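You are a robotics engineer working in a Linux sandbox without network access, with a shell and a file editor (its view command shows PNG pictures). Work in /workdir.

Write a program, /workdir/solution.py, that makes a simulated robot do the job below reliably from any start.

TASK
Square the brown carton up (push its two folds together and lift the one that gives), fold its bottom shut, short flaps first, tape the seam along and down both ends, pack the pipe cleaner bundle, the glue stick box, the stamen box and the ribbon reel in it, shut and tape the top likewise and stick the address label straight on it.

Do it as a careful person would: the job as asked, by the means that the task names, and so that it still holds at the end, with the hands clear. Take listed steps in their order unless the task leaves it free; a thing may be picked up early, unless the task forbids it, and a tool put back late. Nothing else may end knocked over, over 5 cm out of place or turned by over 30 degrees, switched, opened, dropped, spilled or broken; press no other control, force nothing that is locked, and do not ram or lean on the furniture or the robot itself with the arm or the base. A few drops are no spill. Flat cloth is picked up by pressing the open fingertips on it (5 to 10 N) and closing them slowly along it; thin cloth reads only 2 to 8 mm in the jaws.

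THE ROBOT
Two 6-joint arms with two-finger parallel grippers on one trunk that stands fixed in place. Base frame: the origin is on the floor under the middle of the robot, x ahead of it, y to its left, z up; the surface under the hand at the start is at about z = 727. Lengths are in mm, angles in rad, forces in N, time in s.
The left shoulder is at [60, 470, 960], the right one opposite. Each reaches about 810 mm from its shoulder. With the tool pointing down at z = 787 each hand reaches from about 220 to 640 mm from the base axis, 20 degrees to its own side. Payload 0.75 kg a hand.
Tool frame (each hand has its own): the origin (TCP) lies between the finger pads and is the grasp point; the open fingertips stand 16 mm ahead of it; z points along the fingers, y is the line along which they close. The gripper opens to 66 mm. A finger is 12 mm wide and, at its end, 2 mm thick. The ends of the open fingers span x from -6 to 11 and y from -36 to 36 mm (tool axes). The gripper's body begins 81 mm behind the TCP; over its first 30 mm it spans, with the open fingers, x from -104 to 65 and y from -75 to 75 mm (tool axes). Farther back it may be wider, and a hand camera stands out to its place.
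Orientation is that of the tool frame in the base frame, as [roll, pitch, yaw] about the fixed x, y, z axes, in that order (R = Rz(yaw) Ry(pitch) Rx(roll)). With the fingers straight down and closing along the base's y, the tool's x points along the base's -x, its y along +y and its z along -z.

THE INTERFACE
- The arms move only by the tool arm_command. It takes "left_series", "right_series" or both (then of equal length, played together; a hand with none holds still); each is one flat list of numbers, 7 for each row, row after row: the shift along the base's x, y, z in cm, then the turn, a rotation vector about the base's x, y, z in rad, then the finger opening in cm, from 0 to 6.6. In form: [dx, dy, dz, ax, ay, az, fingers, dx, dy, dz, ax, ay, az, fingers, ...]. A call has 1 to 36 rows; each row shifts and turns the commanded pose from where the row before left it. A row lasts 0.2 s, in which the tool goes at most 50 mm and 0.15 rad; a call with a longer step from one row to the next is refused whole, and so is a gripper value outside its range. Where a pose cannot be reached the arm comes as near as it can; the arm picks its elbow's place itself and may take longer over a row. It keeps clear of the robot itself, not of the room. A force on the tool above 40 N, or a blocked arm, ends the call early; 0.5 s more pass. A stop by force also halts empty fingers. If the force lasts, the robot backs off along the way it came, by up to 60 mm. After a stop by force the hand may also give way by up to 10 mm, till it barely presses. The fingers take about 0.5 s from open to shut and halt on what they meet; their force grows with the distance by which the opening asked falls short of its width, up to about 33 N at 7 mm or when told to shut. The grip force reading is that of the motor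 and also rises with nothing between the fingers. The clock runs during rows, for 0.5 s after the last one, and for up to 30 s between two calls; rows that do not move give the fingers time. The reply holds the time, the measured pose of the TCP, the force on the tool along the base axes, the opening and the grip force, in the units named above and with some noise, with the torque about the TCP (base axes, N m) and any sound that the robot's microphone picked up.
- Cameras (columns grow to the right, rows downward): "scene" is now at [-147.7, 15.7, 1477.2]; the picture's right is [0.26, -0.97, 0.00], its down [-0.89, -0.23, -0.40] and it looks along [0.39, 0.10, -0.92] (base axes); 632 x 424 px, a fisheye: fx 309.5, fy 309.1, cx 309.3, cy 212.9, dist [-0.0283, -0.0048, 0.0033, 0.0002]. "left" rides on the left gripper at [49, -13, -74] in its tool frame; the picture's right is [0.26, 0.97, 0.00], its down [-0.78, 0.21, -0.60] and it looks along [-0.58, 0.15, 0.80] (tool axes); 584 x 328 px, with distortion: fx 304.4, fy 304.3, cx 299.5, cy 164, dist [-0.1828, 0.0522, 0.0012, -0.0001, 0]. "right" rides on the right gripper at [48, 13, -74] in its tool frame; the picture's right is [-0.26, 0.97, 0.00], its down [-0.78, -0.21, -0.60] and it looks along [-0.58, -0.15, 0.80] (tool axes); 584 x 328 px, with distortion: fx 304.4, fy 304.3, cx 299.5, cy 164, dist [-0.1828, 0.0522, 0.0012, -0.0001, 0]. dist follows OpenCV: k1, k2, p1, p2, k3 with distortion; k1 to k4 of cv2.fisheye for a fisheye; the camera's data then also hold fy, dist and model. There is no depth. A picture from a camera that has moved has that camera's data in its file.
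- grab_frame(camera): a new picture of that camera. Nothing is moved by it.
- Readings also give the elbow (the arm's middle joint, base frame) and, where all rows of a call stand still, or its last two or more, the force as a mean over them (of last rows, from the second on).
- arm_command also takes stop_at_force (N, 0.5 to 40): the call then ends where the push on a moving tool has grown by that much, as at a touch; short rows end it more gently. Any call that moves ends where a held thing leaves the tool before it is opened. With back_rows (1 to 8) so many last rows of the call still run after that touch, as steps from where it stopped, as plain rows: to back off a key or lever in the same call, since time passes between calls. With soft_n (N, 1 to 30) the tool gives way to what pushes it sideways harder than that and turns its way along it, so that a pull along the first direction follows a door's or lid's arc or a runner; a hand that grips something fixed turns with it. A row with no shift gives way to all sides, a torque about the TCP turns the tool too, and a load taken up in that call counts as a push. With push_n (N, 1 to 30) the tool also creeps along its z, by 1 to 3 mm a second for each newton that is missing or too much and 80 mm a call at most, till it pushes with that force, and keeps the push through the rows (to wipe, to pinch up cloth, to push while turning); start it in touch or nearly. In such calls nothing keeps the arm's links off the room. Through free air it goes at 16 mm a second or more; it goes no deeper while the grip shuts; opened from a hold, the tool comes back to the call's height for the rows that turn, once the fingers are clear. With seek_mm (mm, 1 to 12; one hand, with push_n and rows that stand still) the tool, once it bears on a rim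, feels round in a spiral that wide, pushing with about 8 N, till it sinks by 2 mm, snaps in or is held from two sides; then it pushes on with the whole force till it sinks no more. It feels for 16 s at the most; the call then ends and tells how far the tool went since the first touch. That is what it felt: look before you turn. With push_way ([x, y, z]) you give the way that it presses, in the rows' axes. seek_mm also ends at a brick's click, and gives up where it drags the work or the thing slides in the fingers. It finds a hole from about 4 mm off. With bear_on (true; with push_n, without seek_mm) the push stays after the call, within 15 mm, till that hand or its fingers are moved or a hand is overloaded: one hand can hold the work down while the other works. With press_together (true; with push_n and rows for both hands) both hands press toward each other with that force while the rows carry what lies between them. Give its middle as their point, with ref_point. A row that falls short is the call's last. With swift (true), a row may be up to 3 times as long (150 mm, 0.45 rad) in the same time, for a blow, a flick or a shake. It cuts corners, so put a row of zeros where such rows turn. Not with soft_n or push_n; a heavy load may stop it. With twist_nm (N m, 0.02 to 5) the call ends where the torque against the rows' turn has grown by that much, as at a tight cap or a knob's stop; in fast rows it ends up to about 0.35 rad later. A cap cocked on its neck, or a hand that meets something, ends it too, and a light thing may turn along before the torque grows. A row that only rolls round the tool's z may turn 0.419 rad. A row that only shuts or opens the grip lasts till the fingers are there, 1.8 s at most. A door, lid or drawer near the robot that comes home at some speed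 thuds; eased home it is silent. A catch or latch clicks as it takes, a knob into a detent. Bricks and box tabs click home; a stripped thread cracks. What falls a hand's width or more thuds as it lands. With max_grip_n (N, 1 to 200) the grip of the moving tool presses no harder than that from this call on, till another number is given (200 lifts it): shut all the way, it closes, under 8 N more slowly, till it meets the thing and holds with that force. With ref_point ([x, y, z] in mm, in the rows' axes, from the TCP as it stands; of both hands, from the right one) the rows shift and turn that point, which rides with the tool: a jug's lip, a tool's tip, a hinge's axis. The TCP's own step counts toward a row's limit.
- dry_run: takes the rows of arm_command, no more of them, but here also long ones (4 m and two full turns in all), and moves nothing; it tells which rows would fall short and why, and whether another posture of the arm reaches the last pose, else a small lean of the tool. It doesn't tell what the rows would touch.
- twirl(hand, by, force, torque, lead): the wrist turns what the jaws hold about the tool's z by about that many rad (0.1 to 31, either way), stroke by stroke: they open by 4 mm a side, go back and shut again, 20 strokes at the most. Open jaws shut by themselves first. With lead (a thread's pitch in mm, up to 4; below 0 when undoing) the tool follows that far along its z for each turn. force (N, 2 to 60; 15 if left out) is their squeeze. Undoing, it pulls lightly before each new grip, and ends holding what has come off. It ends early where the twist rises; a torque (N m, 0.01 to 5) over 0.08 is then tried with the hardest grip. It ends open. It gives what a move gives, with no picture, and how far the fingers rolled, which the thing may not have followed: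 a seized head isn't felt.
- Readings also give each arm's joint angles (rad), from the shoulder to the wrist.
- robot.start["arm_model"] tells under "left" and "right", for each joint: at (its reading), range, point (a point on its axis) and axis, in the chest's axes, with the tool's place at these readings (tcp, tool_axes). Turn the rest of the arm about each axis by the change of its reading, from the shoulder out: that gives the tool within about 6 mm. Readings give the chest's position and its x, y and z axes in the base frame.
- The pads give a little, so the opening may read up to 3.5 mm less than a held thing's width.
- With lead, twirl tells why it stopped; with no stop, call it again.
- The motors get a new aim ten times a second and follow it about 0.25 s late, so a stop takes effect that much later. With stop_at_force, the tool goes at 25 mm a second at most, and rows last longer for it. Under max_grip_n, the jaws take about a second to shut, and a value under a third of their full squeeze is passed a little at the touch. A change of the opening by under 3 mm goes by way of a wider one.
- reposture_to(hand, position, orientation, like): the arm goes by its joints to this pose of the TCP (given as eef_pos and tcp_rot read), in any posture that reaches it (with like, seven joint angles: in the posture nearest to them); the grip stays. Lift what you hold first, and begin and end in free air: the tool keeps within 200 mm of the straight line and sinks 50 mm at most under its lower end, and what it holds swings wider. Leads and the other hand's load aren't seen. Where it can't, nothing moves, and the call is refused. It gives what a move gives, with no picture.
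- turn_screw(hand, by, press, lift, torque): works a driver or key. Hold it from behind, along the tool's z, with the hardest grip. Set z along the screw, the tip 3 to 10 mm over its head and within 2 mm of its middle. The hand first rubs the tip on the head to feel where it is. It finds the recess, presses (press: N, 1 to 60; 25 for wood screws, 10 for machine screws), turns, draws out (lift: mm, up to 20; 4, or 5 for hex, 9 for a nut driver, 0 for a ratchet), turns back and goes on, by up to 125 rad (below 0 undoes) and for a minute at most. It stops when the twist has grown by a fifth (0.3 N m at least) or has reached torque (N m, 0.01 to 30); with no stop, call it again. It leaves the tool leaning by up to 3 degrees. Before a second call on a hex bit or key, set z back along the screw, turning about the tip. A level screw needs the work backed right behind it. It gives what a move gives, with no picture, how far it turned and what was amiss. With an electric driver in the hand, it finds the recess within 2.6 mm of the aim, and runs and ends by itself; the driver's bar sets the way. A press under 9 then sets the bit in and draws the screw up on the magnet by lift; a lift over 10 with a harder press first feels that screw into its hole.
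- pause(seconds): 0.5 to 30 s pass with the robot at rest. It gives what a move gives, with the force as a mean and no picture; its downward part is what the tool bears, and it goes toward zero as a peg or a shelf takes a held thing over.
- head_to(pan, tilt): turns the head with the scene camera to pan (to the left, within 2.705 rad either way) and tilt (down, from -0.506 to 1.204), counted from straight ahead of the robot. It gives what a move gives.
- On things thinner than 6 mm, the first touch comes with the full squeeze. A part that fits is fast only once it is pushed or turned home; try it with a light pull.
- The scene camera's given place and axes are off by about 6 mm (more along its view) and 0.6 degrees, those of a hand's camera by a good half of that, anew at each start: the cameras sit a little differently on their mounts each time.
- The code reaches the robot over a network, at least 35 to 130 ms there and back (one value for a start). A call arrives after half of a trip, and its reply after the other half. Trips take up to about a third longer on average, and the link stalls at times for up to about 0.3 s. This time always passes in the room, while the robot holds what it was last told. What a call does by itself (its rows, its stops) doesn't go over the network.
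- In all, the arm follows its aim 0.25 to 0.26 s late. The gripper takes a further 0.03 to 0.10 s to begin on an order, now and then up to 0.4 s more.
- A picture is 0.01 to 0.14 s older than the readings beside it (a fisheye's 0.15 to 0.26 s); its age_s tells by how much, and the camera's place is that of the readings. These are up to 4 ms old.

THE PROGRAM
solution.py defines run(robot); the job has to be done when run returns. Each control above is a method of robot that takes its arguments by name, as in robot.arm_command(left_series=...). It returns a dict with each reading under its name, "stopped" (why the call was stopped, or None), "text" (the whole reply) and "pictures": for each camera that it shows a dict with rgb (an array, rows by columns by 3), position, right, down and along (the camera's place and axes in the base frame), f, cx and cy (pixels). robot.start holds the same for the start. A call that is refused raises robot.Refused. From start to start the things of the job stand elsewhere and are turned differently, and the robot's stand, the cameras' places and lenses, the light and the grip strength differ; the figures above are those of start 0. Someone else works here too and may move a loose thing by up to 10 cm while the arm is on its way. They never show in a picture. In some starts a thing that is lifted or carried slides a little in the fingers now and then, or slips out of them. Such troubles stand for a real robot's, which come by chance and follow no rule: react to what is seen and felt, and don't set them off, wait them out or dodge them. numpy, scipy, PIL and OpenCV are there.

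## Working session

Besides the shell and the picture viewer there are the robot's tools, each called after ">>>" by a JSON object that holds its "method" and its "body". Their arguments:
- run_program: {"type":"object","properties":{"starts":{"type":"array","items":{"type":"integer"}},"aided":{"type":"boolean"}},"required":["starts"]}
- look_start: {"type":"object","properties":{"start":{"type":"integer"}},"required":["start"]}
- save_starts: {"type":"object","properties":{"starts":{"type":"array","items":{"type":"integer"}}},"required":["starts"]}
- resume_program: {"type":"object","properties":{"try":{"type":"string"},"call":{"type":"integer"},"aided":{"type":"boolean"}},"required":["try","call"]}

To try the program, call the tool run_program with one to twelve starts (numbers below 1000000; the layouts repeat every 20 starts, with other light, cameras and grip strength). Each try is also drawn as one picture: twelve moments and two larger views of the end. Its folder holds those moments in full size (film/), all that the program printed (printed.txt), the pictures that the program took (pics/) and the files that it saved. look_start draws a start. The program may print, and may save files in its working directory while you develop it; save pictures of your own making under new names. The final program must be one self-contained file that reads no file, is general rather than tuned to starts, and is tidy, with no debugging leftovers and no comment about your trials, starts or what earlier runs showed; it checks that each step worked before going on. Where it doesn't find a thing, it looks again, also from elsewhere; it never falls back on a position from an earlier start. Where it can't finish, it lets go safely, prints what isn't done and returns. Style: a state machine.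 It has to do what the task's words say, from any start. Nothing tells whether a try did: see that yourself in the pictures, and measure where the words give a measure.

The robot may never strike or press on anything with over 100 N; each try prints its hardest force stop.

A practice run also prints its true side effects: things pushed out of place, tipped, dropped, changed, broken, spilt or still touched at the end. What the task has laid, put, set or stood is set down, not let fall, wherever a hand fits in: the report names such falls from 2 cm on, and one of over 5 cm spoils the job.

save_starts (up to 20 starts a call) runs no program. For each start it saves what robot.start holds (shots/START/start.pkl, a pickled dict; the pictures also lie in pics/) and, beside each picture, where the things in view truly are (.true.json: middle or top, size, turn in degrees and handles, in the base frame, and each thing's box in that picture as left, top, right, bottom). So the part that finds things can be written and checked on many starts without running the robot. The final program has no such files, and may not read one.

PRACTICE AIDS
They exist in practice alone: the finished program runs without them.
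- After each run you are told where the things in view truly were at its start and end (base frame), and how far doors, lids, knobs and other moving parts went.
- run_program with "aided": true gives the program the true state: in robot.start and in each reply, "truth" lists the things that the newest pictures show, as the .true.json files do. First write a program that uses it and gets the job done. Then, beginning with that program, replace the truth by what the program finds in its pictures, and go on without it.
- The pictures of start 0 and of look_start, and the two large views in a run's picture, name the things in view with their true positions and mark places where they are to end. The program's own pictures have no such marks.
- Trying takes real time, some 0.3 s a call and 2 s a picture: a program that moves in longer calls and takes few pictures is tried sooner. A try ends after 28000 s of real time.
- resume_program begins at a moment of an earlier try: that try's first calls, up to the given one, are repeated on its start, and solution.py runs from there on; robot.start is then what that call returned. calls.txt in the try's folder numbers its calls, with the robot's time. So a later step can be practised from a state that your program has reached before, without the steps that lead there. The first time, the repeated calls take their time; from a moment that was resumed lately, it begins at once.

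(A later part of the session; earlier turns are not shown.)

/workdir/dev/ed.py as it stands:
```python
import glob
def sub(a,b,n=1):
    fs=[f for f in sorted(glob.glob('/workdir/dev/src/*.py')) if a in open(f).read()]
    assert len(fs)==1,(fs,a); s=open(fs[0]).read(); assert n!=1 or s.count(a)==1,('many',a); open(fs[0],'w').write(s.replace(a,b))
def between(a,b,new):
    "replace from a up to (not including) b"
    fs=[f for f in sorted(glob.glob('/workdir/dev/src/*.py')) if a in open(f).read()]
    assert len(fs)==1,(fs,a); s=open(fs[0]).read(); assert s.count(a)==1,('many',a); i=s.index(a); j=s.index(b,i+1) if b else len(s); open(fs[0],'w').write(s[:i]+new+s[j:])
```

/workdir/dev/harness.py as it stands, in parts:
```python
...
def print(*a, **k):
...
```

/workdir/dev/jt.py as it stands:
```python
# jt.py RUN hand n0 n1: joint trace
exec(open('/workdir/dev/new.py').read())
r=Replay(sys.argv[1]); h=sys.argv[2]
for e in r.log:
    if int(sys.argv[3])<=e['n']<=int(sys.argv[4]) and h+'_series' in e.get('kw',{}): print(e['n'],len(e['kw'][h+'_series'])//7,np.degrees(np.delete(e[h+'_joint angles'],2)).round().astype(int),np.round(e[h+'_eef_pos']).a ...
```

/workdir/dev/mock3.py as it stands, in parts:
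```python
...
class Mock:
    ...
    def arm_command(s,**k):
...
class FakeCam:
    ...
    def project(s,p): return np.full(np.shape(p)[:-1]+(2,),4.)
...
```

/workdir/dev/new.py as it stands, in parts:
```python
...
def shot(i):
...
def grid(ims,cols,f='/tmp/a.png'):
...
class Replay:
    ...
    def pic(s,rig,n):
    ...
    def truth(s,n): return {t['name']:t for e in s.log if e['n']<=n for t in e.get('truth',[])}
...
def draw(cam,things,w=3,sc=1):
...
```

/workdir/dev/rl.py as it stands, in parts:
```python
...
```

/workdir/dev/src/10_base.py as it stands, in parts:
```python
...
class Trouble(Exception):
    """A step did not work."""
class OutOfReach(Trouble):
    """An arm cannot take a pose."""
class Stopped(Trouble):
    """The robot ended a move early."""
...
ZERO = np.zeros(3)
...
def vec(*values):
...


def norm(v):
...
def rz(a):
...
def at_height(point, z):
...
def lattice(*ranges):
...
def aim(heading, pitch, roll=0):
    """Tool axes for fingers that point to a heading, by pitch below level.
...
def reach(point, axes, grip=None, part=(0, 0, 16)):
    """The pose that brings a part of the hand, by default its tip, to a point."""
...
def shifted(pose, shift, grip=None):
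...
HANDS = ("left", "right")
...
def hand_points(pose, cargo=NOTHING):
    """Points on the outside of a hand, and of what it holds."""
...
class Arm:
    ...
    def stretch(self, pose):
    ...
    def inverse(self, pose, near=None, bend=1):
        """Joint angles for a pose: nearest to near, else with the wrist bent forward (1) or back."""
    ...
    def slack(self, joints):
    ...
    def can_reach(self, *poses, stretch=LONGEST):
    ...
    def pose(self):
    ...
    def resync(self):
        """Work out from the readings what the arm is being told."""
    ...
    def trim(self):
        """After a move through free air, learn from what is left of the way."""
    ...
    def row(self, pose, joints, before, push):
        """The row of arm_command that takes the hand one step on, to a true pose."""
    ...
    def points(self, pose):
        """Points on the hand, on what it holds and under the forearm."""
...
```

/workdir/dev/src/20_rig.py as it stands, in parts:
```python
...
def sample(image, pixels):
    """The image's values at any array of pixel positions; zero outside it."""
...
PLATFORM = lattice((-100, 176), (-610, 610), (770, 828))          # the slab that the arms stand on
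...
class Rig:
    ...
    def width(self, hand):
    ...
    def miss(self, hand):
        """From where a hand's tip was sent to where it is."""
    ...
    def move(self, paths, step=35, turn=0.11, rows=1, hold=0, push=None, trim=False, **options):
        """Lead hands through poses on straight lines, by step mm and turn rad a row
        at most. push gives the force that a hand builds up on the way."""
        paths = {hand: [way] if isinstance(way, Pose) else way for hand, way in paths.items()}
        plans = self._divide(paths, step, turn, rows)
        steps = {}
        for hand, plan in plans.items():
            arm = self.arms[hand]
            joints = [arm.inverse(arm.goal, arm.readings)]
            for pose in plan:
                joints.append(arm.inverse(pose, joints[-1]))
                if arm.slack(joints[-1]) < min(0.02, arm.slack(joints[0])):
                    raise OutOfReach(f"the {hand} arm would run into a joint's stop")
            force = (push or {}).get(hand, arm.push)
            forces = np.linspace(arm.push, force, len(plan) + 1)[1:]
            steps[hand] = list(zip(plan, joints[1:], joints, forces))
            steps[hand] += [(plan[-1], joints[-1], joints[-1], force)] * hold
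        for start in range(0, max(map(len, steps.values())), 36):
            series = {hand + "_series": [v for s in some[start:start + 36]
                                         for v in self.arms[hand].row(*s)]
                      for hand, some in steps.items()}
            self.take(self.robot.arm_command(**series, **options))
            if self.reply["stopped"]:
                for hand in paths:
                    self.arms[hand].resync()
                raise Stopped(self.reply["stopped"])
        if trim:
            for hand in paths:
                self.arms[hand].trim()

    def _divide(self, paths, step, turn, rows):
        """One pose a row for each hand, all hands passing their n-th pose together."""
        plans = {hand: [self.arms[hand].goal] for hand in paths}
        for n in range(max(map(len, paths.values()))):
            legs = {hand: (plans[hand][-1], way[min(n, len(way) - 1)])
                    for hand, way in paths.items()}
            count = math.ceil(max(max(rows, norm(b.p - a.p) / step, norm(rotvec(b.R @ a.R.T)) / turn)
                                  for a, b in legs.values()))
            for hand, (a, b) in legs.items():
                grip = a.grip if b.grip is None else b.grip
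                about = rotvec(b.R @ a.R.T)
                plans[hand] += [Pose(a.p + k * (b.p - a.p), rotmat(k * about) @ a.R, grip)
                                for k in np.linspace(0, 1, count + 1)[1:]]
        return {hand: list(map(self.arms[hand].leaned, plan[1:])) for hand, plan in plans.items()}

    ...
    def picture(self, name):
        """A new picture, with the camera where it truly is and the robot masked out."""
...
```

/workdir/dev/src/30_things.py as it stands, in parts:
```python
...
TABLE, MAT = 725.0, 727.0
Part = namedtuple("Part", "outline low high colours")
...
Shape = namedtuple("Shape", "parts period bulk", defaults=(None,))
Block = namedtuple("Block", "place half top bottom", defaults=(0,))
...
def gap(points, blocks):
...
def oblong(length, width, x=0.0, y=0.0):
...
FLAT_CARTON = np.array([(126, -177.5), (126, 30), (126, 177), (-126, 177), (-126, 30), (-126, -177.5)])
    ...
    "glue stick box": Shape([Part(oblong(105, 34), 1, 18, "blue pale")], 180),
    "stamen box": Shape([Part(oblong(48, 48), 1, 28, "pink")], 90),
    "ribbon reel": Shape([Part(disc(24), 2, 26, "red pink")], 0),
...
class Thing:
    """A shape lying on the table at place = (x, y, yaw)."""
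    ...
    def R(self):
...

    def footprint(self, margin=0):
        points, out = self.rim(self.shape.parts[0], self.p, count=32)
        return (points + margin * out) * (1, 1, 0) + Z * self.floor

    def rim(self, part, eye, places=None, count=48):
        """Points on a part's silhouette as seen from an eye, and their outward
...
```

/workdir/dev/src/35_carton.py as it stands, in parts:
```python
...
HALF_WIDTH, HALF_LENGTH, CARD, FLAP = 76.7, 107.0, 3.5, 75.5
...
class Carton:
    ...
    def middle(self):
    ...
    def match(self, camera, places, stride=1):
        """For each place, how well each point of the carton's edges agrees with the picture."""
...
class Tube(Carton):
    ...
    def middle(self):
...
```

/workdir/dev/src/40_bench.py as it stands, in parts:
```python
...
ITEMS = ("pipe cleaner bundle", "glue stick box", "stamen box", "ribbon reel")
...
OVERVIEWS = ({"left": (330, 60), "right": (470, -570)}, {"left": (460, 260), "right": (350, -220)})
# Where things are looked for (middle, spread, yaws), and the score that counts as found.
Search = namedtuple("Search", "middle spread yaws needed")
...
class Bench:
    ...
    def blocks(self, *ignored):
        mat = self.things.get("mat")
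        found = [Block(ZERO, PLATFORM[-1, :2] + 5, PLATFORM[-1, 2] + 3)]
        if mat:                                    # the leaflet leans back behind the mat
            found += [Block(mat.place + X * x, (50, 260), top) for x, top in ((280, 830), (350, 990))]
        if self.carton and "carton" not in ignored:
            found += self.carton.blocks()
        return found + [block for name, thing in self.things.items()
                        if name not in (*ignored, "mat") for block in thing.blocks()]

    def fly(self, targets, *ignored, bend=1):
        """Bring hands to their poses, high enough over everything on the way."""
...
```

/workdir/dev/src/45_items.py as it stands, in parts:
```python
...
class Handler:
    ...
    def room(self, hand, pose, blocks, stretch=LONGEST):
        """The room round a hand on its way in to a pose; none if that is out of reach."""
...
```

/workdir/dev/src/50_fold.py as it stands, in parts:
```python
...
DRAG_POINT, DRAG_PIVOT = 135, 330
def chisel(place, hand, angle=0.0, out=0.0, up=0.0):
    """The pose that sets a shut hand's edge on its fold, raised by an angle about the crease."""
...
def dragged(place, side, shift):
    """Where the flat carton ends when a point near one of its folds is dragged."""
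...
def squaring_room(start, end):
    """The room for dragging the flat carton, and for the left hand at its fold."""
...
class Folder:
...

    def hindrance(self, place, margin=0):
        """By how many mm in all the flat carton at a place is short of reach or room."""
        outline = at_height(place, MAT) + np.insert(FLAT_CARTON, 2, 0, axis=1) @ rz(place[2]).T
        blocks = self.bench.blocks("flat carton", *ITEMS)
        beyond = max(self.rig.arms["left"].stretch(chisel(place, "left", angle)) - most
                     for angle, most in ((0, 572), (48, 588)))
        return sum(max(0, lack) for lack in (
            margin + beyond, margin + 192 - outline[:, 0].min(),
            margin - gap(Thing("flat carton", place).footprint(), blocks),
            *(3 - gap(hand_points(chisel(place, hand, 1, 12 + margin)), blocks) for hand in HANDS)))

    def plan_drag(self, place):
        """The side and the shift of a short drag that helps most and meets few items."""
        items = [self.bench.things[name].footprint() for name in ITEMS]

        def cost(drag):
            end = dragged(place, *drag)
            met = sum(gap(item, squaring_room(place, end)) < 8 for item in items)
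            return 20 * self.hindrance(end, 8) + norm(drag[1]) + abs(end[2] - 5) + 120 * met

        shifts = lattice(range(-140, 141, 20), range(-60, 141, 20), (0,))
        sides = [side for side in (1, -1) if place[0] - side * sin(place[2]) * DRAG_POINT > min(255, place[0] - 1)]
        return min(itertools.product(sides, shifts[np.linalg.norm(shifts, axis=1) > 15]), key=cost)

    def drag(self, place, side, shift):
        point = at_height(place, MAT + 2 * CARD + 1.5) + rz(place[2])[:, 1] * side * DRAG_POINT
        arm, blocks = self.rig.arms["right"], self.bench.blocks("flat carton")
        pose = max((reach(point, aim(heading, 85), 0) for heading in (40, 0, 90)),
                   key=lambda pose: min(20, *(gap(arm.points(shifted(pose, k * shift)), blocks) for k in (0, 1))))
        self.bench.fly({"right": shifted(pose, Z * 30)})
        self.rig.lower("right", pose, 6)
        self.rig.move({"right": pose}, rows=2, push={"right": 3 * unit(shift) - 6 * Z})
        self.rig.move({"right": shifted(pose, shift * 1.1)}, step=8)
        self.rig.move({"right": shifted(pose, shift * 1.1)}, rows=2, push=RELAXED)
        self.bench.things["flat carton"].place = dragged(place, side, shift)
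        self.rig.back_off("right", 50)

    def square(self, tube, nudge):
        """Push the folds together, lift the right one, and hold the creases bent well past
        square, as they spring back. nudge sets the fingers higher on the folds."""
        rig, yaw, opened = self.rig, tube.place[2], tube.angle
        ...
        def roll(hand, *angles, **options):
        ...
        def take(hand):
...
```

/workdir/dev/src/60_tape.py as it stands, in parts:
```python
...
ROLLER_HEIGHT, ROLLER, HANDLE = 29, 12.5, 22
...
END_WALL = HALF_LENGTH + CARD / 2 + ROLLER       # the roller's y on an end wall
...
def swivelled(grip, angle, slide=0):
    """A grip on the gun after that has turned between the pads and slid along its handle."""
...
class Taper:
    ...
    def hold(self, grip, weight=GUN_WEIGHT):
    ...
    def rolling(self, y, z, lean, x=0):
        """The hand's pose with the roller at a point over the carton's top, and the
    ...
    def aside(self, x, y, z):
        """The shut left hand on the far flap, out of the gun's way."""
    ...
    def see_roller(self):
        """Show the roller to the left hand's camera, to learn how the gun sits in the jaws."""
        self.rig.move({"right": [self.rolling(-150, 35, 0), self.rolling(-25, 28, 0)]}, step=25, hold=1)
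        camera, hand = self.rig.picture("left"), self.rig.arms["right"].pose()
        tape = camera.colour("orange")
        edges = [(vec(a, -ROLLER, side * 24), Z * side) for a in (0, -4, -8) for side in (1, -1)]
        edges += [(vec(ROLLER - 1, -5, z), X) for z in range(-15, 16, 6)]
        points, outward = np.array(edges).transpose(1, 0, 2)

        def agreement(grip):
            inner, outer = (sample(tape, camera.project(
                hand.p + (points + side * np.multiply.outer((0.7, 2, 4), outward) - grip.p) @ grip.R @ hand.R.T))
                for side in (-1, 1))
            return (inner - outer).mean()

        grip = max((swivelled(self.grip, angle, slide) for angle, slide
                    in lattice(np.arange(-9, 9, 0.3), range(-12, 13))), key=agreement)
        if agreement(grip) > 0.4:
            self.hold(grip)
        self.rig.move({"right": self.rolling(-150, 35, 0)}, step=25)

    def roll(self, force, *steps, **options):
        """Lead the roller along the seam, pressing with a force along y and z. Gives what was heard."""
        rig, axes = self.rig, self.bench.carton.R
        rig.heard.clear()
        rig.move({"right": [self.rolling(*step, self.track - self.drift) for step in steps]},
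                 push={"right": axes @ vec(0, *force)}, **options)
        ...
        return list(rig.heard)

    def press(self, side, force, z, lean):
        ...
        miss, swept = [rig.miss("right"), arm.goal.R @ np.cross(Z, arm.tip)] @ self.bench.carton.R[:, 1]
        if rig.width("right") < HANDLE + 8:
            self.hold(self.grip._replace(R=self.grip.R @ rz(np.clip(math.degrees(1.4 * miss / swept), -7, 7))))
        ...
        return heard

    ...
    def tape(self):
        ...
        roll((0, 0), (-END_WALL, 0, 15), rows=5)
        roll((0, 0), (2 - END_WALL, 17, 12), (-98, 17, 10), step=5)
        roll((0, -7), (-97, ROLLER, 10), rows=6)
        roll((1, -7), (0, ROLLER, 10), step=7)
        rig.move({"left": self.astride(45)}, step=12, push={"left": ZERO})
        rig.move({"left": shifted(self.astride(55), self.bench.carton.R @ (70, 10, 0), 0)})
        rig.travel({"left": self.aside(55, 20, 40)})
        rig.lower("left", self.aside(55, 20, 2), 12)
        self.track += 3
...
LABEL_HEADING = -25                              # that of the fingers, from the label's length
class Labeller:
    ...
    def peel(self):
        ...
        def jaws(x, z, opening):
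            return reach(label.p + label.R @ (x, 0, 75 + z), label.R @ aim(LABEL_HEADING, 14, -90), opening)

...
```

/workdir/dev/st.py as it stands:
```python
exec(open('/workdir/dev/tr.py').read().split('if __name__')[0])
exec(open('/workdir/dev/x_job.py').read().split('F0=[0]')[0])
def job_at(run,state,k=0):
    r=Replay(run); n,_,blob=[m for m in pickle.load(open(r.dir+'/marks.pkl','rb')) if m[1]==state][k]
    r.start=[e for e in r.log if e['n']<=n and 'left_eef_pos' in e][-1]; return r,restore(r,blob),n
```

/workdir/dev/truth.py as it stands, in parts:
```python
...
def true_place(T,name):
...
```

```bash
cd /workdir/dev; ./pr 052_start4 150 | awk -F'[# ]' '$2>=84 && $2<=150 || $2>=362 && $2<=412'; ./pr 052_start2 150 | awk -F'[# ]' '$2>=52 && $2<=72';  ./pr 052_start5 150 | awk -F'[# ]' '$2>=290 && $2<=310'
```

```text
#85 182s == square -> check_square lw=86
#88 188s   tube [ 479.5 -130.6   24.7] 84 0.42
#88 188s == check_square -> stand_up lw=86
#90 195s   spot glue stick box False 1
#93 202s   spot glue stick box False 3
#98 214s   tube [ 479.5 -130.6   24.7] 84 0.42
#110 243s == stand_up -> check_standing lw=93 rw=93
#112 248s   fit [ 367.  -121.5   12.5] err [ 97.5 -29.6  17.1] -0.05 [0, 0, 0, 0]
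#112 248s   fit [ 454.5 -103.    -3.5] err [185.  -11.1   1.1] 0.18 [0, 0, 0, 0]
#112 248s == check_standing -> None lw=91 rw=91
#112 248s check_standing: the carton does not look as it should
#119 259s   tube [ 391.5 -181.5   -5. ] 92 0.43
#119 259s == check_square -> stand_up lw=91 rw=91
#121 267s   spot glue stick box False 1
#124 273s   spot glue stick box False 3
#129 285s   tube [ 391.5 -181.5   -5. ] 92 0.43
#140 311s == stand_up -> check_standing lw=90 rw=90
#142 317s   fit [ 365.5 -155.5    5.2] err [ 5.2 -0.6  3. ] 0.37 [0, 0, 0, 0]
#142 317s == check_standing -> fold_short_flaps lw=90 rw=90
#144 318s   fit [ 365.5 -155.5    5.2] err [ 5.2 -0.6  3. ] 0.37 [0, 0, 0, 0]
#148 335s == fold_short_flaps -> fold_long_flaps lbf=73 lw=91 rbf=73 rw=91
#150 338s   fit [ 365.  -159.5    4.5] err [-0.4 -0.7  1.1] 0.38 [2, 0, 76, 76]
#365 787s   put [ 333.2 -105.   760. ]
#366 789s == pack -> check_packed bbf=90 btf=-48 fbf=90 ftf=-48 lbf=90 lw=90 rbf=90 rw=90
#368 793s   packed ['glue stick box'] ('pipe', array([-19. , -60.5,  20. ]), -182, 0) ('glue', array([-13.8,  47.4,  16. ]), 174, 0)
#368 793s == check_packed -> pack bbf=90 btf=-48 fbf=90 ftf=-48 lbf=90 lw=90 rw=90
#371 798s   fit [ 347.5 -159.     1.5] err [ 1.8  1.7 -0.2] 0.37 [-46, -48, 2, -4]
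#373 804s   spot stamen box False 1
#373 804s   pick stamen box left [317.8 285.5 756. ] 66.0
#373 804s == pack -> None lbf=90 lw=90 rw=90
#373 804s pack: the stamen box is no longer where it was
#381 816s   fit [ 347.5 -159.     1.5] err [ 1.8  1.7 -0.2] 0.37 [-46, -48, 2, -4]
#383 819s   spot stamen box True 1 [-2.1  2.3  0.5] 0.99
#386 826s   pick stamen box left [317.7 285.3 756. ] 0.0
#386 826s == pack -> None lbf=90 lw=90 rw=90
#386 826s pack: the fingers missed the stamen box
#394 835s   fit [ 347.5 -159.     1.2] err [ 1.8  1.7 -0.5] 0.37 [-46, -48, 2, -4]
#396 842s   spot stamen box False 1
#396 842s   pick stamen box left [370.9 254.7 756. ] 65.8
#396 842s == pack -> None lbf=90 lw=90 rw=90
#396 842s pack: the stamen box is no longer where it was
#404 854s   fit [ 347.5 -159.5    1.5] err [ 1.8  1.2 -0.2] 0.37 [-46, -48, 2, -4]
#406 861s   spot stamen box True 1 [-2.3  1.6  0.9] 0.99
#409 866s   pick stamen box left [371.2 255.4 756. ] 46.4
#53 116s   spot glue stick box True 3 [-9.9 -1.5  0.1] 0.79
#53 116s   flat [ 375.9 -287.5  -25.9] err [-3.7 -3.4  0.1]
#57 138s   spot stamen box True 1 [-2.2 -1.6 -0.1] 0.43
#60 144s   pick stamen box right [ 233.5 -130.5  758. ] 0.0
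#60 144s == make_room -> None lw=2
#60 144s make_room: the fingers missed the stamen box
#67 158s   spot glue stick box False 1
#70 165s   spot glue stick box True 3 [-10.1  -1.4   0. ] 0.69
#70 165s   flat [ 375.9 -287.5  -25.9] err [-3.7 -3.4  0.1]
#292 659s   fit [ 355.  -197.5    4.5] err [-1.5 -4.6 -0.1] 0.41 [-46, -58, 0, 2]
#294 666s   spot ribbon reel True 1 [-0.7 -2.9  0. ] 0.94
#297 673s   pick ribbon reel left [425.8 123.6 754. ] 0.0
#297 673s == pack -> None fbf=90 ftf=-48 lbf=90 lw=90
#297 673s pack: the fingers missed the ribbon reel
#305 684s   fit [ 355.  -197.5    4.5] err [-1.5 -4.6 -0.1] 0.41 [-46, -58, 0, 2]
#308 692s   spot ribbon reel True 1 [1.3 2.4 0. ] 0.85
```

```bash
cd /workdir/dev; cat > mv.py <<'E'
# mv.py RUN name...: when a thing moved
exec(open('/workdir/dev/new.py').read())
r=Replay(sys.argv[1])
for name in sys.argv[2:]:
    last=None; o=[]
    for e in r.log:
        for t in e.get('truth',[]):
            if t['name'].startswith(name):
                c=vec(*t['centre'])
                if last is None or norm(c-last)>3: o.append(f"#{n0 if last is not None else ''}-{e['n']}:{c.astype(int)}{t['yaw']:.0f}"); last=c
                n0=e['n']
    print(name,' '.join(' '.join(o[:9]).split()))
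E
python3 mv.py 052_start4 stamen; python3 mv.py 052_start2 stamen glue; python3 mv.py 052_start5 ribbon; python3 mv.py 052_start13 hamper;python3 tr.py 052_start4 99 110 | cut -c1-200
cat > /tmp/g4.py <<'E'
exec(open('/workdir/dev/st.py').read())
ims=[]
r,job,n=job_at('052_start0','make_room',2)
for k in (62,74): ims.append(cv2.resize(r.pic(job.rig,k).rgb[110:320,180:520],None,fx=1.6,fy=1.6))
r,job,n=job_at('052_start4','pack',4)
for k in (373,396):
    c=r.pic(job.rig,k); th=Thing('stamen box',true_place(r.truth(k),'stamen box')); ims.append(draw(c,[th])); print(th.match(c,th.place,9))
grid(ims,2)
E
python3 /tmp/g4.py
```

```text
stamen #-0:[318 282 739]150 #383-384:[371 251 739]152 #409-410:[371 251 799]152 #410-411:[327 112 801]90 #411-412:[328 112 775]89 #412-413:[327 114 749]89 #413-414:[326 114 739]89 #425-426:[327 88 946]89 #426-427:[ 314 -157 956]-179
stamen #-0:[ 236 -129 741]90 #57-58:[ 234 -189 741]98 #58-59:[ 233 -193 741]97 #77-78:[ 233 -193 773]98 #78-79:[ 280 -474 773]-146 #79-80:[ 297 -512 773]180 #80-81:[ 298 -514 748]179 #81-82:[ 298 -514 740]180 #283-284:[ 305 -496 741]168
glue #-0:[226 39 734]4 #93-94:[221 42 734]7
ribbon #-0:[424 126 737]148 #294-295:[405 124 737]147 #295-296:[324 116 737]150 #311-312:[323 88 948]150 #312-313:[ 386 -196 955]70 #313-314:[ 386 -195 943]70 #314-315:[ 385 -197 877]70 #315-316:[ 386 -197 760]70 #316-317:[ 386 -198 748]70
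hamper #-0:[416 340 740]-90 #457-458:[433 326 740]-87 #459-460:[402 353 740]-91
 99  220 L[394.2 66.6 841.2] F[-3 4 1] w0 R[512.4 -200.5 860.7] F[-6 -1 1] w57 C[448 -66 729] y24 t0 lw=86
100  221 L[394.2 66.9 840.1] F[-3 3 1] w0 R[512.7 -200.5 845.2] F[-7 -1 2] w57 C[448 -66 729] y24 t0 lw=86
101  223 L[408.9 33.8 831.6] F[-4 5 2] w0 R[499.1 -169.8 829.9] F[9 0 -5] w57 C[447 -65 729] y24 t0 lw=86
102  224 L[412.4 32.6 832.1] F[-8 17 0] w0 R[500.3 -170.8 831.9] F[9 -15 -3] w57 C[451 -66 730] y23 t1 lw=85
103  227 L[411.3 32.8 930. ] F[-5 13 -3] w0 R[500.7 -169.9 935.6] F[13 -12 -3] w57 C[451 -65 831] y23 t2 lw=84
104  230 L[335.6 -61.4 938.3] F[0 0 2] w0 R[355.1 -244.5 934.4] F[4 0 -4] w57 C[372 -94 729] y-2 t0 lw=80
105  231 L[339.7 -58.1 936.5] F[0 -1 2] w0 R[357.7 -249.  934.5] F[2 0 -4] w57 C[372 -94 729] y-2 t0 lw=80
106  237 L[359.7 -60.2 914. ] F[-1 2 2] w0 R[383.8 -247.3 903. ] F[-4 -1 1] w57 C[372 -94 729] y-2 t0 lw=80
107  238 L[358.3 -64.4 882.7] F[-1 -1 10] w0 R[384.1 -248.2 860.1] F[-3 -2 2] w57 C[373 -94 729] y-2 t0 lw=74
108  239 L[358.5 -68.9 880. ] F[-1 -1 16] w0 R[385.4 -248.7 847.7] F[-3 -2 1] w57 C[373 -94 729] y-2 t0 lw=72
109  241 L[358.2 -69.2 880.4] F[-3 -6 18] w0 R[394.9 -261.6 844.4] F[-2 0 1] w57 C[373 -93 729] y-2 t0 lw=72
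110  243 L[368.1 -12.2 887.7] F[-1 -1 10] w0 R[396.8 -308.9 859.5] F[0 0 -3] w57 C[378 -93 729] y-4 t0 lw=93
0.3871528
0.15972222
```

View /tmp/a.png

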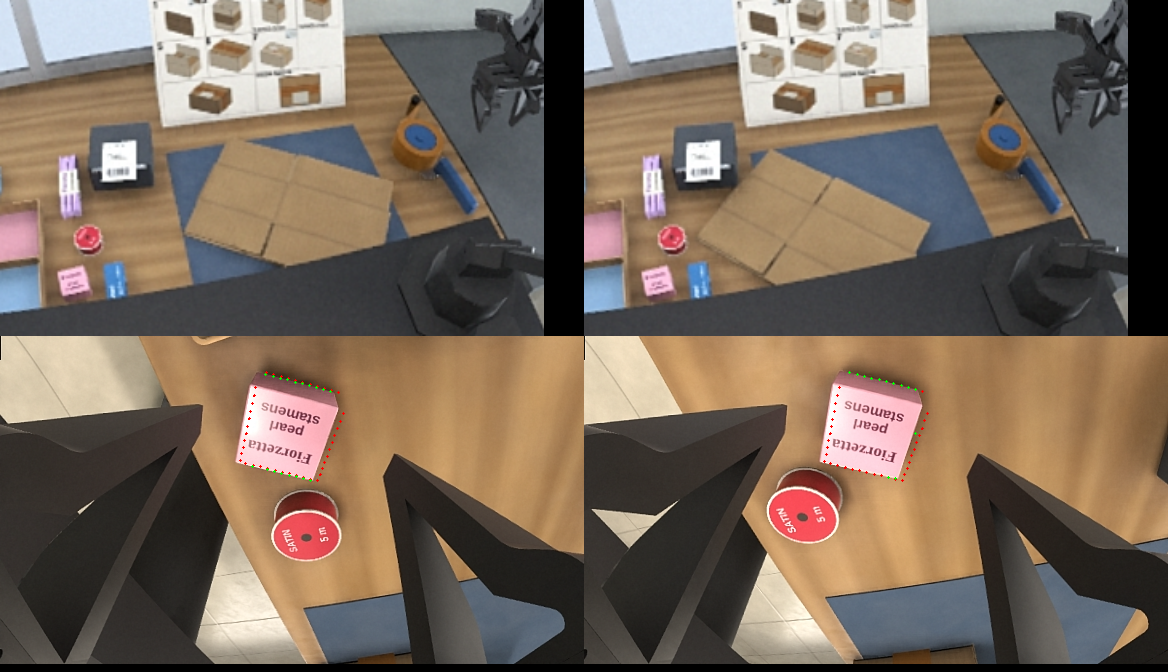

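```bash
cd /workdir/dev; python3 jt.py 052_start13 left 452 466; python3 - <<'E'
exec(open('/workdir/dev/new.py').read())
import collections
A=collections.defaultdict(list)
for i in range(20):
    s,T=shot(i)
    for n,t in T.items():
        if 'carton' not in n or 'leaf' in n: A[n].append((i,t['centre'],t.get('size'),t['yaw']))
for n,v in A.items():
    if n not in ITEMS: print(n,len(v),v[:2])
print(sorted(round(true_place(shot(i)[1],'label')[2]) for i in range(20)))
E
cat raw.py
```

```text
452 36 [  31   42   55    2   55 -158] [604 138 934] 66.0 [-6  4 -1] 
453 2 [  32   51   41    2   53 -165] [639 106 925] 66.0 [-8  4 -1] 
455 36 [ 32  43 105 -28 -45  93] [521 102 827] 30.0 [ 1 -2  1] 
456 1 [ 32  44 106 -29 -48 100] [514 100 826] 30.0 [ 0 -1  1] 
457 3 [ 32  50  99 -30 -47 102] [534  89 804] 30.0 [-4  3  6] 
458 5 [ 31  53  91 -33 -43 105] [562  78 803] 30.0 [-7  3  7] 
459 5 [ 31  53  90 -33 -43 106] [563  76 804] 0.2 [-6  3  6] 
460 16 [ 32  44 112 -26 -54  96] [488 117 807] 0.0 [ 5 -2 -2] 
461 6 [ 32  27 117 -31 -42 104] [485 119 907] 0.0 [ 4 -3 -5] 
464 8 [ 63  40  87 -21 -21 102] [ 344 -136  913] 0.0 [-3  5  1] 
465 3 [ 63  45  86 -19 -25  99] [ 344 -138  878] 0.0 [-2  4  2] 
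466 13 [ 63  50  85 -16 -29  97] [ 344 -137  842] 0.0 [-2  5  3] 
# raw.py CHUNK RUN:n0:n1 ... : solution that replays logged calls in pieces (picked by start time)
import sys,pickle
D={}
for a in sys.argv[2:]:
    run,n0,n1=a.split(':'); log=pickle.load(open(f'/workdir/runs/{run}/log.pkl','rb'))
    t=[e['t'] for e in log if e['n']<=int(n0) and 't' in e][-1]
    D[t]=[e['kw'] for e in log if int(n0)<e['n']<=int(n1) and e['call']=='arm_command']
open('/workdir/solution.py','w').write('import numpy as np\n'+open('/workdir/dev/harness.py').read()+f'''
D={D!r}; C={7*int(sys.argv[1])}
def main(robot):
    for kw in D[min(D,key=lambda t:abs(t-robot.start['t']))]:
        for i in range(0,max(len(v) for k,v in kw.items() if 'series' in k),C):
            robot.arm_command(**{{k:v[i:i+C] if 'series' in k else v for k,v in kw.items()}})
''')Traceback (most recent call last):
  File "<stdin>", line 7, in <module>
KeyError: 'yaw'
```

```bash
cd /workdir/dev; python3 - <<'E'
exec(open('/workdir/dev/st.py').read())
import collections
A=collections.defaultdict(list)
for i in range(20):
    s,T=shot(i)
    for n,t in T.items():
        if 'carton' not in n or 'leaf' in n: A[n].append((i,t.get('centre'),t.get('size'),t.get('yaw')))
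for n,v in A.items():
    if n not in ITEMS: print(n,len(v),v[:1])
print(sorted((round(true_place(shot(i)[1],'label')[2]),i) for i in range(20)))
r,job,n=job_at('052_start13','stick_label',0)
print([(e['n'],t['centre'],t['tilt']) for e in r.log if 450<e['n']<465 for t in e.get('truth',[]) if 'hamper' in t['name']])
ims=[]
for k in (454,462):
    c=r.pic(job.rig,k); im=c.rgb.copy(); a=job.rig.arms['left']
    if k==462:
        for u in c.project(a.points(a.pose())): cv2.circle(im,tuple(u.astype(int)),0,(0,255,0),-1)
        im=cv2.resize(im[130:400,0:330],None,fx=2.5,fy=2.5)
    ims.append(im*1.3)
grid(ims[1:],1)
E
```

```text
address label 20 [(0, [465.0, 23.0, 800.0], [62.0, 90.0, 0.0], -96.0)]
label feeder 19 [(0, [503.0, 19.0, 762.0], [120.0, 118.0, 75.0], -96.0)]
carton leaflet 3 [(0, [689.0, -287.0, 858.0], [420.0, 193.0, 265.0], -92.0)]
hamper tray 6 [(4, [416.0, 490.0, 740.0], [300.0, 252.0, 30.0], -90.0)]
blue face cloth 1 [(11, [639.0, 532.0, 740.0], None, None)]
blue tape gun 1 [(12, [520.0, -559.0, 754.0], [307.0, 125.0, 58.0], 13.0)]
[(-26, 13), (-24, 14), (-11, 18), (-6, 0), (-3, 11), (-3, 12), (-2, 3), (-1, 10), (0, 6), (0, 9), (0, 16), (0, 17), (1, 15), (2, 5), (3, 4), (3, 7), (8, 19), (11, 2), (15, 8), (22, 1)]
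[(451, [416.0, 340.0, 740.0], 0), (452, [416.0, 340.0, 740.0], 0), (453, [416.0, 340.0, 740.0], 0), (454, [416.0, 340.0, 740.0], 0), (455, [416.0, 340.0, 740.0], 0), (456, [416.0, 340.0, 740.0], 0), (457, [416.0, 340.0, 740.0], 0), (458, [433.0, 326.0, 740.0], 0), (459, [433.0, 326.0, 740.0], 0), (460, [402.0, 353.0, 740.0], 0), (461, [402.0, 353.0, 740.0], 0), (462, [402.0, 353.0, 740.0], 0), (463, [402.0, 353.0, 740.0], 0)]
```

View /tmp/a.png

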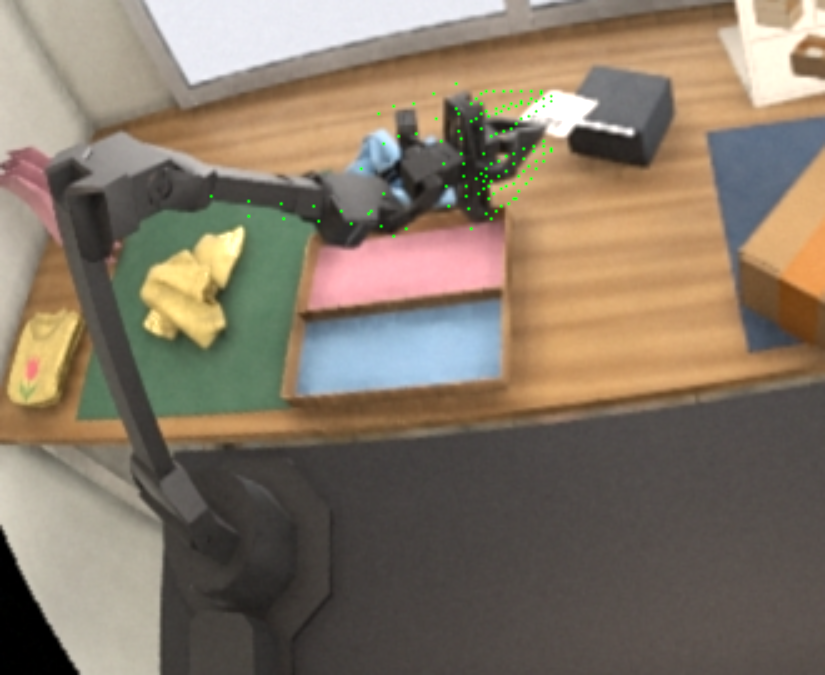

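```bash
cd /workdir/dev; cat > /tmp/g5.py <<'E'
exec(open('/workdir/dev/st.py').read())
ims=[]
for k in (0,1):
  for s in (5,13,19):
    r,job,n=job_at(f'052_start{s}','check_tape',k)
    f=[f for f,c in r.frames if f>n and c=='right'][0]; c=r.pic(job.rig,f); ims.append(c.rgb[30:300,100:500])
grid(ims,3)
E
python3 /tmp/g5.py; for s in 5 13 19; do python3 rl.py 052_start$s 0 600 | awk '{gsub(/[][]/," ")} $4>-15 && $4<16 && ($3<-60 && $3>-125 || $3>85) {printf "(%s,%s%s) ",$3,$4,($16?"r":"")} END{print ""}'; done
```

```text
(-120,-5r) (-124,-1) (-100,13r) (87,12r) (96,11) (120,10) (122,-12) (-119,-5r) (-120,0) (-95,12r) (92,11r) (100,12) (126,11) (124,-10) 
(-121,-3r) (-122,1) (-97,13r) (91,11r) (98,11) (123,11) (122,-10) (-121,-7r) (-120,-3) (-97,12r) (92,12r) (99,12) (125,11) (124,-11) (121,-14r) (120,-14) 
(-120,-3r) (-118,1) (-97,13r) (93,12r) (101,13) (124,12) (126,-10) (-119,-6r) (-119,-1) (-97,14) (-95,12r) (94,12r) (100,13) (127,12) (125,-10) 
```

View /tmp/a.png

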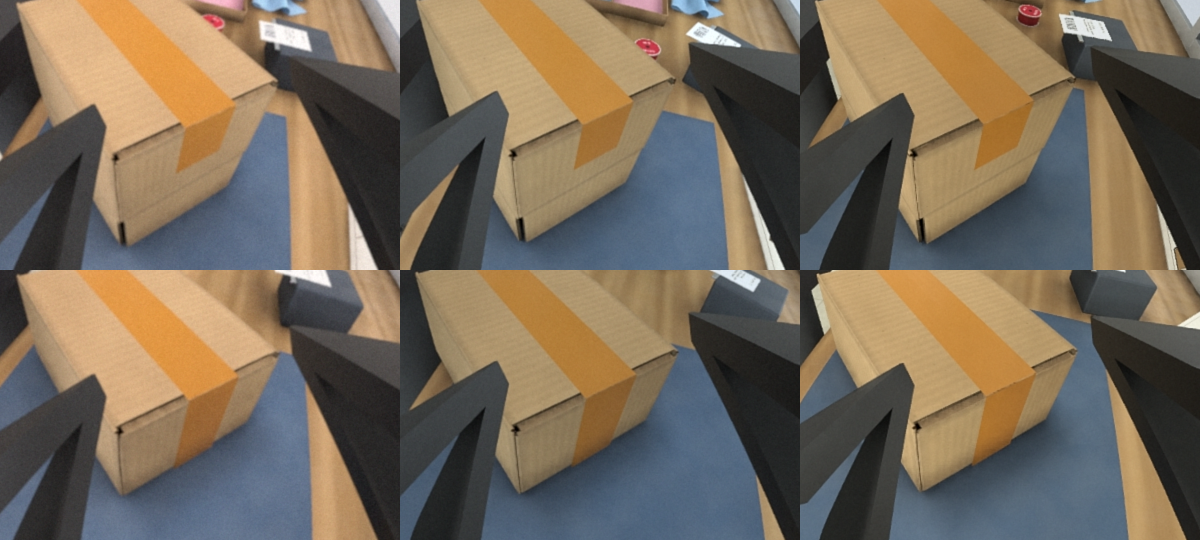

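```bash
cd /workdir/dev; cat > /tmp/e.py <<'E'
exec(open('/workdir/dev/ed.py').read())
between('''        plans = self._divide(paths, step, turn, rows)''','''    def _divide(self''','''        steps = self._steps(self._divide(paths, step, turn, rows), push or {}, hold)
        for start in range(0, max(map(len, steps.values())), 36):
            series = {hand + "_series": [v for s in some[start:start + 36]
                                         for v in self.arms[hand].row(*s)]
                      for hand, some in steps.items()}
            self.take(self.robot.arm_command(**series, **options))
            if self.reply["stopped"] or "out of reach" in self.reply["text"]:
                self._halt(paths, self.reply["stopped"] or "an arm fell short of a pose")
        if trim:
            if max(norm(self.miss(hand)) for hand in paths) > 45:
                self._halt(paths, "a hand did not get to where it was sent")
            for hand in paths:
                self.arms[hand].trim()

    def _halt(self, hands, why):
        for hand in hands:
            self.arms[hand].resync()
        raise Stopped(why)

    def _steps(self, plans, push, hold):
        """For each hand and row the pose, the joints' angles after and before it, and the
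        push. Rows are put in where a joint would have to turn too fast."""
        joints = {}
        for hand, plan in plans.items():
            arm = self.arms[hand]
            way = joints[hand] = [arm.inverse(arm.goal, arm.readings)]
            for pose in plan:
                way.append(arm.inverse(pose, way[-1]))
                if arm.slack(way[-1]) < min(0.02, arm.slack(way[0])) or abs(way[-1] - way[-2]).max() > math.pi:
                    raise OutOfReach(f"the {hand} arm would run into a joint's stop")
        counts = 1 + abs(np.diff(np.hstack(list(joints.values())), axis=0)).max(1) // 0.24
        steps = {hand: [] for hand in plans}
        for hand, plan in plans.items():
            before, way = self.arms[hand].push, joints[hand]
            forces = np.linspace(before, push.get(hand, before), len(way))[1:]
            for pose, first, last, force, count in zip(plan, way, way[1:], forces, counts):
                between = np.linspace(first, last, int(count) + 1)
                steps[hand] += [(pose, b, a, force) for a, b in zip(between, between[1:])]
            steps[hand] += [(plan[-1], way[-1], way[-1], forces[-1])] * hold
        return steps

''')
between('''        found = [Block(ZERO, PLATFORM[-1, :2] + 5''','''        if self.carton and "carton" not in''','''        found = [Block(ZERO, PLATFORM[-1, :2] + 5, PLATFORM[-1, 2] + 3)]
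        found += [Block(at_height(arm.shoulder, yaw), (112, 48), 900)
                  for arm in self.rig.arms.values() for yaw in range(0, 180, 45)]
        if mat:
            found += [block._replace(place=block.place + mat.place) for block in BESIDE_THE_MAT]
''')
sub('''# Where things are looked for''','''# The leaflet, which leans back, and the hamper tray, counted from the mat's middle.
BESIDE_THE_MAT = (Block(280 * X, (50, 260), 830), Block(350 * X, (50, 260), 990),
                  Block(vec(-37, 620, 0), (128, 152), 757))
# Where things are looked for''')
sub('''"stamen box": Shape([Part(oblong(48, 48), 1, 28, "pink")], 90),''','''"stamen box": Shape([Part(oblong(48, 48), 1, 28, "pink lilac")], 90),''')
sub('''aim(LABEL_HEADING, 14, -90)''','''aim(LABEL_HEADING, 20, -90)''')
between('''    def hindrance(self, place''','''        self.bench.fly({"right": shifted(pose, Z * 30)})''','''    def hindrance(self, place, margin=0):
        """By how many mm in all the flat carton at a place is short of reach or room."""
        outline = at_height(place, MAT) + np.insert(FLAT_CARTON, 2, 0, axis=1) @ rz(place[2]).T
        blocks = self.bench.blocks("flat carton", *ITEMS)
        beyond = max(self.rig.arms["left"].stretch(chisel(place, "left", angle)) - most
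                     for angle, most in ((0, 572), (48, 588)))
        return sum(max(0, lack) for lack in (
            margin + beyond, margin + 192 - outline[:, 0].min(),
            5 * (margin - gap(Thing("flat carton", place).footprint(count=100), blocks)),
            *(3 - gap(hand_points(chisel(place, hand, 1, 12 + margin)), blocks) for hand in HANDS)))

    def drag_pose(self, place, side, shift):
        """The right hand's pose on the flat carton for a drag; None if there is no reach or room."""
        point = at_height(place, MAT + 2 * CARD + 1.5) + rz(place[2])[:, 1] * side * DRAG_POINT
        arm, blocks = self.rig.arms["right"], self.bench.blocks("flat carton", *ITEMS)
        for heading, pitch in ((40, 85), (0, 85), (90, 85), (130, 85), (70, 68)):
            pose = reach(point, aim(heading, pitch), 0)
            if all(arm.can_reach(end) and gap(arm.points(end), blocks) > 8
                   for end in (pose, shifted(pose, 1.1 * shift))):
                return pose
        return None

    def plan_drag(self, place):
        """The side and the shift of a short drag that helps most and meets few items."""
        items = [self.bench.things[name].footprint() for name in ITEMS]

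        def cost(drag):
            end = dragged(place, *drag)
            met = sum(gap(item, squaring_room(place, end)) < 8 for item in items)
            return 20 * self.hindrance(end, 8) + norm(drag[1]) + 3 * abs(end[2] - 5) + 120 * met

        shifts = lattice(range(-140, 141, 20), range(-60, 141, 20), (0,))
        for drag in sorted(itertools.product((1, -1), shifts[np.linalg.norm(shifts, axis=1) > 15]), key=cost):
            if self.drag_pose(place, *drag):
                return drag
        return None

    def drag(self, place, side, shift):
        pose = self.drag_pose(place, side, shift)
''')
sub('''    def footprint(self, margin=0):
        points, out = self.rim(self.shape.parts[0], self.p, count=32)''','''    def footprint(self, margin=0, count=32):
        points, out = self.rim(self.shape.parts[0], self.p, count=count)''')
between('''        self.rig.move({"right": [self.rolling(-150, 35, 0), self.rolling(-25, 28, 0)]}''','''    def roll(self, force''','''        self.rig.move({"right": [self.rolling(y, 35, 0) for y in (-150, -25)]}, step=25, hold=1)
        camera, hand = self.rig.picture("left"), self.rig.arms["right"].pose()
        blue = np.log(camera.rgb[..., 2] + 8)      # the tape has less of it than all behind it
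        edges = [(vec(a, -ROLLER, side * 25), Z * side) for a in (4, 0, -4, -8) for side in (1, -1)]
        edges += [(vec(ROLLER - 0.5, -3, z), X) for z in range(-18, 19, 6)]
        points, outward = np.array(edges).transpose(1, 0, 2)

        def agreement(grip):
            inner, outer = (sample(blue, camera.project(
                hand.p + (points + side * np.multiply.outer((0.7, 2, 4), outward) - grip.p) @ grip.R @ hand.R.T))
                for side in (-1, 1))
            return np.tanh(outer - inner).mean()

        grip = max((swivelled(self.grip, angle, slide) for angle, slide
                    in lattice(np.arange(-5, 22, 0.3), range(-16, 17))), key=agreement)
        self.rig.move({"right": self.rolling(-150, 35, 0)}, step=25)
        if agreement(grip) < 0.35:
            raise Trouble("the tape gun does not sit in the fingers as it should")
        self.hold(grip)

''')
sub('''        if rig.width("right") < HANDLE + 8:''','''        if HANDLE + 0.5 < rig.width("right") < HANDLE + 8:''')
sub('''        roll((0, 0), (2 - END_WALL, 17, 12), (-98, 17, 10), step=5)
        roll((0, -7), (-97, ROLLER, 10), rows=6)
        roll((1, -7), (0, ROLLER, 10), step=7)
''','''        roll((0, 0), (-END_WALL, 22, 12), (-82, 22, 10), step=6)
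        roll((0, -7), (-87, ROLLER, 10), rows=7)
        if "snap" in roll((1, -7), (0, ROLLER, 10), step=7):
            raise Trouble("the tape has torn")
''')
sub('''self.aside(55, 20, 2), 12)''','''self.aside(55, 20, 2), 18)''')
E
python3 /tmp/e.py; grep -n "def gaps" -A12 src/30_things.py >/dev/null; time bash mk; grep -E '^(0|9|2):' /tmp/m1 | cut -c1-500
```

```text
0: t=339 .. FAIL return_gun: the tape has torn tape:201<tape:191
1: t=369 ... FAIL return_gun: the tape has torn tape:201<tape:191
2: t=414 ...... FAIL return_gun: the tape has torn tape:201<tape:191
3: t=321 . FAIL return_gun: the tape has torn tape:201<tape:191
4: t=387 ..... FAIL return_gun: the tape has torn tape:201<tape:191 carry184:r-tape=-4.9 carry186:r-tape=-5.2 carry187:r-tape=-5.1
5: t=339 .. FAIL return_gun: the tape has torn tape:201<tape:191 square139:l-pipe=0.6
6: t=347 .. FAIL return_gun: the tape has torn tape:201<tape:191
7: t=344 .. FAIL return_gun: the tape has torn tape:201<tape:191
8: t=307  FAIL return_gun: the tape has torn tape:201<tape:191
9: t=368 .... FAIL return_gun: the tape has torn tape:201<tape:191
10: t=373 .... FAIL return_gun: the tape has torn tape:201<tape:191 square143:l-labe=1.0
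11: t=340 .. FAIL return_gun: the tape has torn tape:201<tape:191
12: t=329 . FAIL return_gun: the tape has torn tape:201<tape:191
13: t=347 .. FAIL return_gun: the tape has torn tape:201<tape:191
14: t=341 .. FAIL return_gun: the tape has torn tape:201<tape:191
15: t=335 .. FAIL return_gun: the tape has torn tape:201<tape:191 carry187:r-tape=0.4
16: t=319 . FAIL return_gun: the tape has torn tape:201<tape:191
17: t=343 .. FAIL return_gun: the tape has torn tape:201<tape:191
18: t=374 ... FAIL return_gun: the tape has torn tape:201<tape:191
19: t=319 . FAIL return_gun: the tape has torn tape:201<tape:191 square122:l-pipe=0.9 square123:l-pipe=0.7 carry186:r-tape=2.0 carry187:r-tape=0.4
0: t=339 calls=126 pics=32 cpu=11 drag-1[100 0]>[ 403 -274 -17] drag1[-60 0]>[ 366 -279 -6] FAIL return_gun: the tape has torn tape:201<tape:191
2: t=414 calls=165 pics=38 cpu=22 pipe>[535 190 0] stam>[340 55 0] drag1[-40 100]>[ 366 -193 -13] drag-1[20 0]>[ 378 -192 -10] drag-1[20 0]>[ 390 -190 -7] drag-1[20 0]>[ 402 -190 -3] FAIL return_gun: the tape has torn tape:201<tape:191
9: t=368 calls=146 pics=35 cpu=12 pipe>[535 160 180] drag-1[20 0]>[ 344 -280 3] drag-1[ 0 20]>[ 344 -260 3] drag-1[ 0 40]>[ 343 -220 4] FAIL return_gun: the tape has torn tape:201<tape:191
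real	1m41.481s
user	3m18.984s
sys	0m1.789s
```

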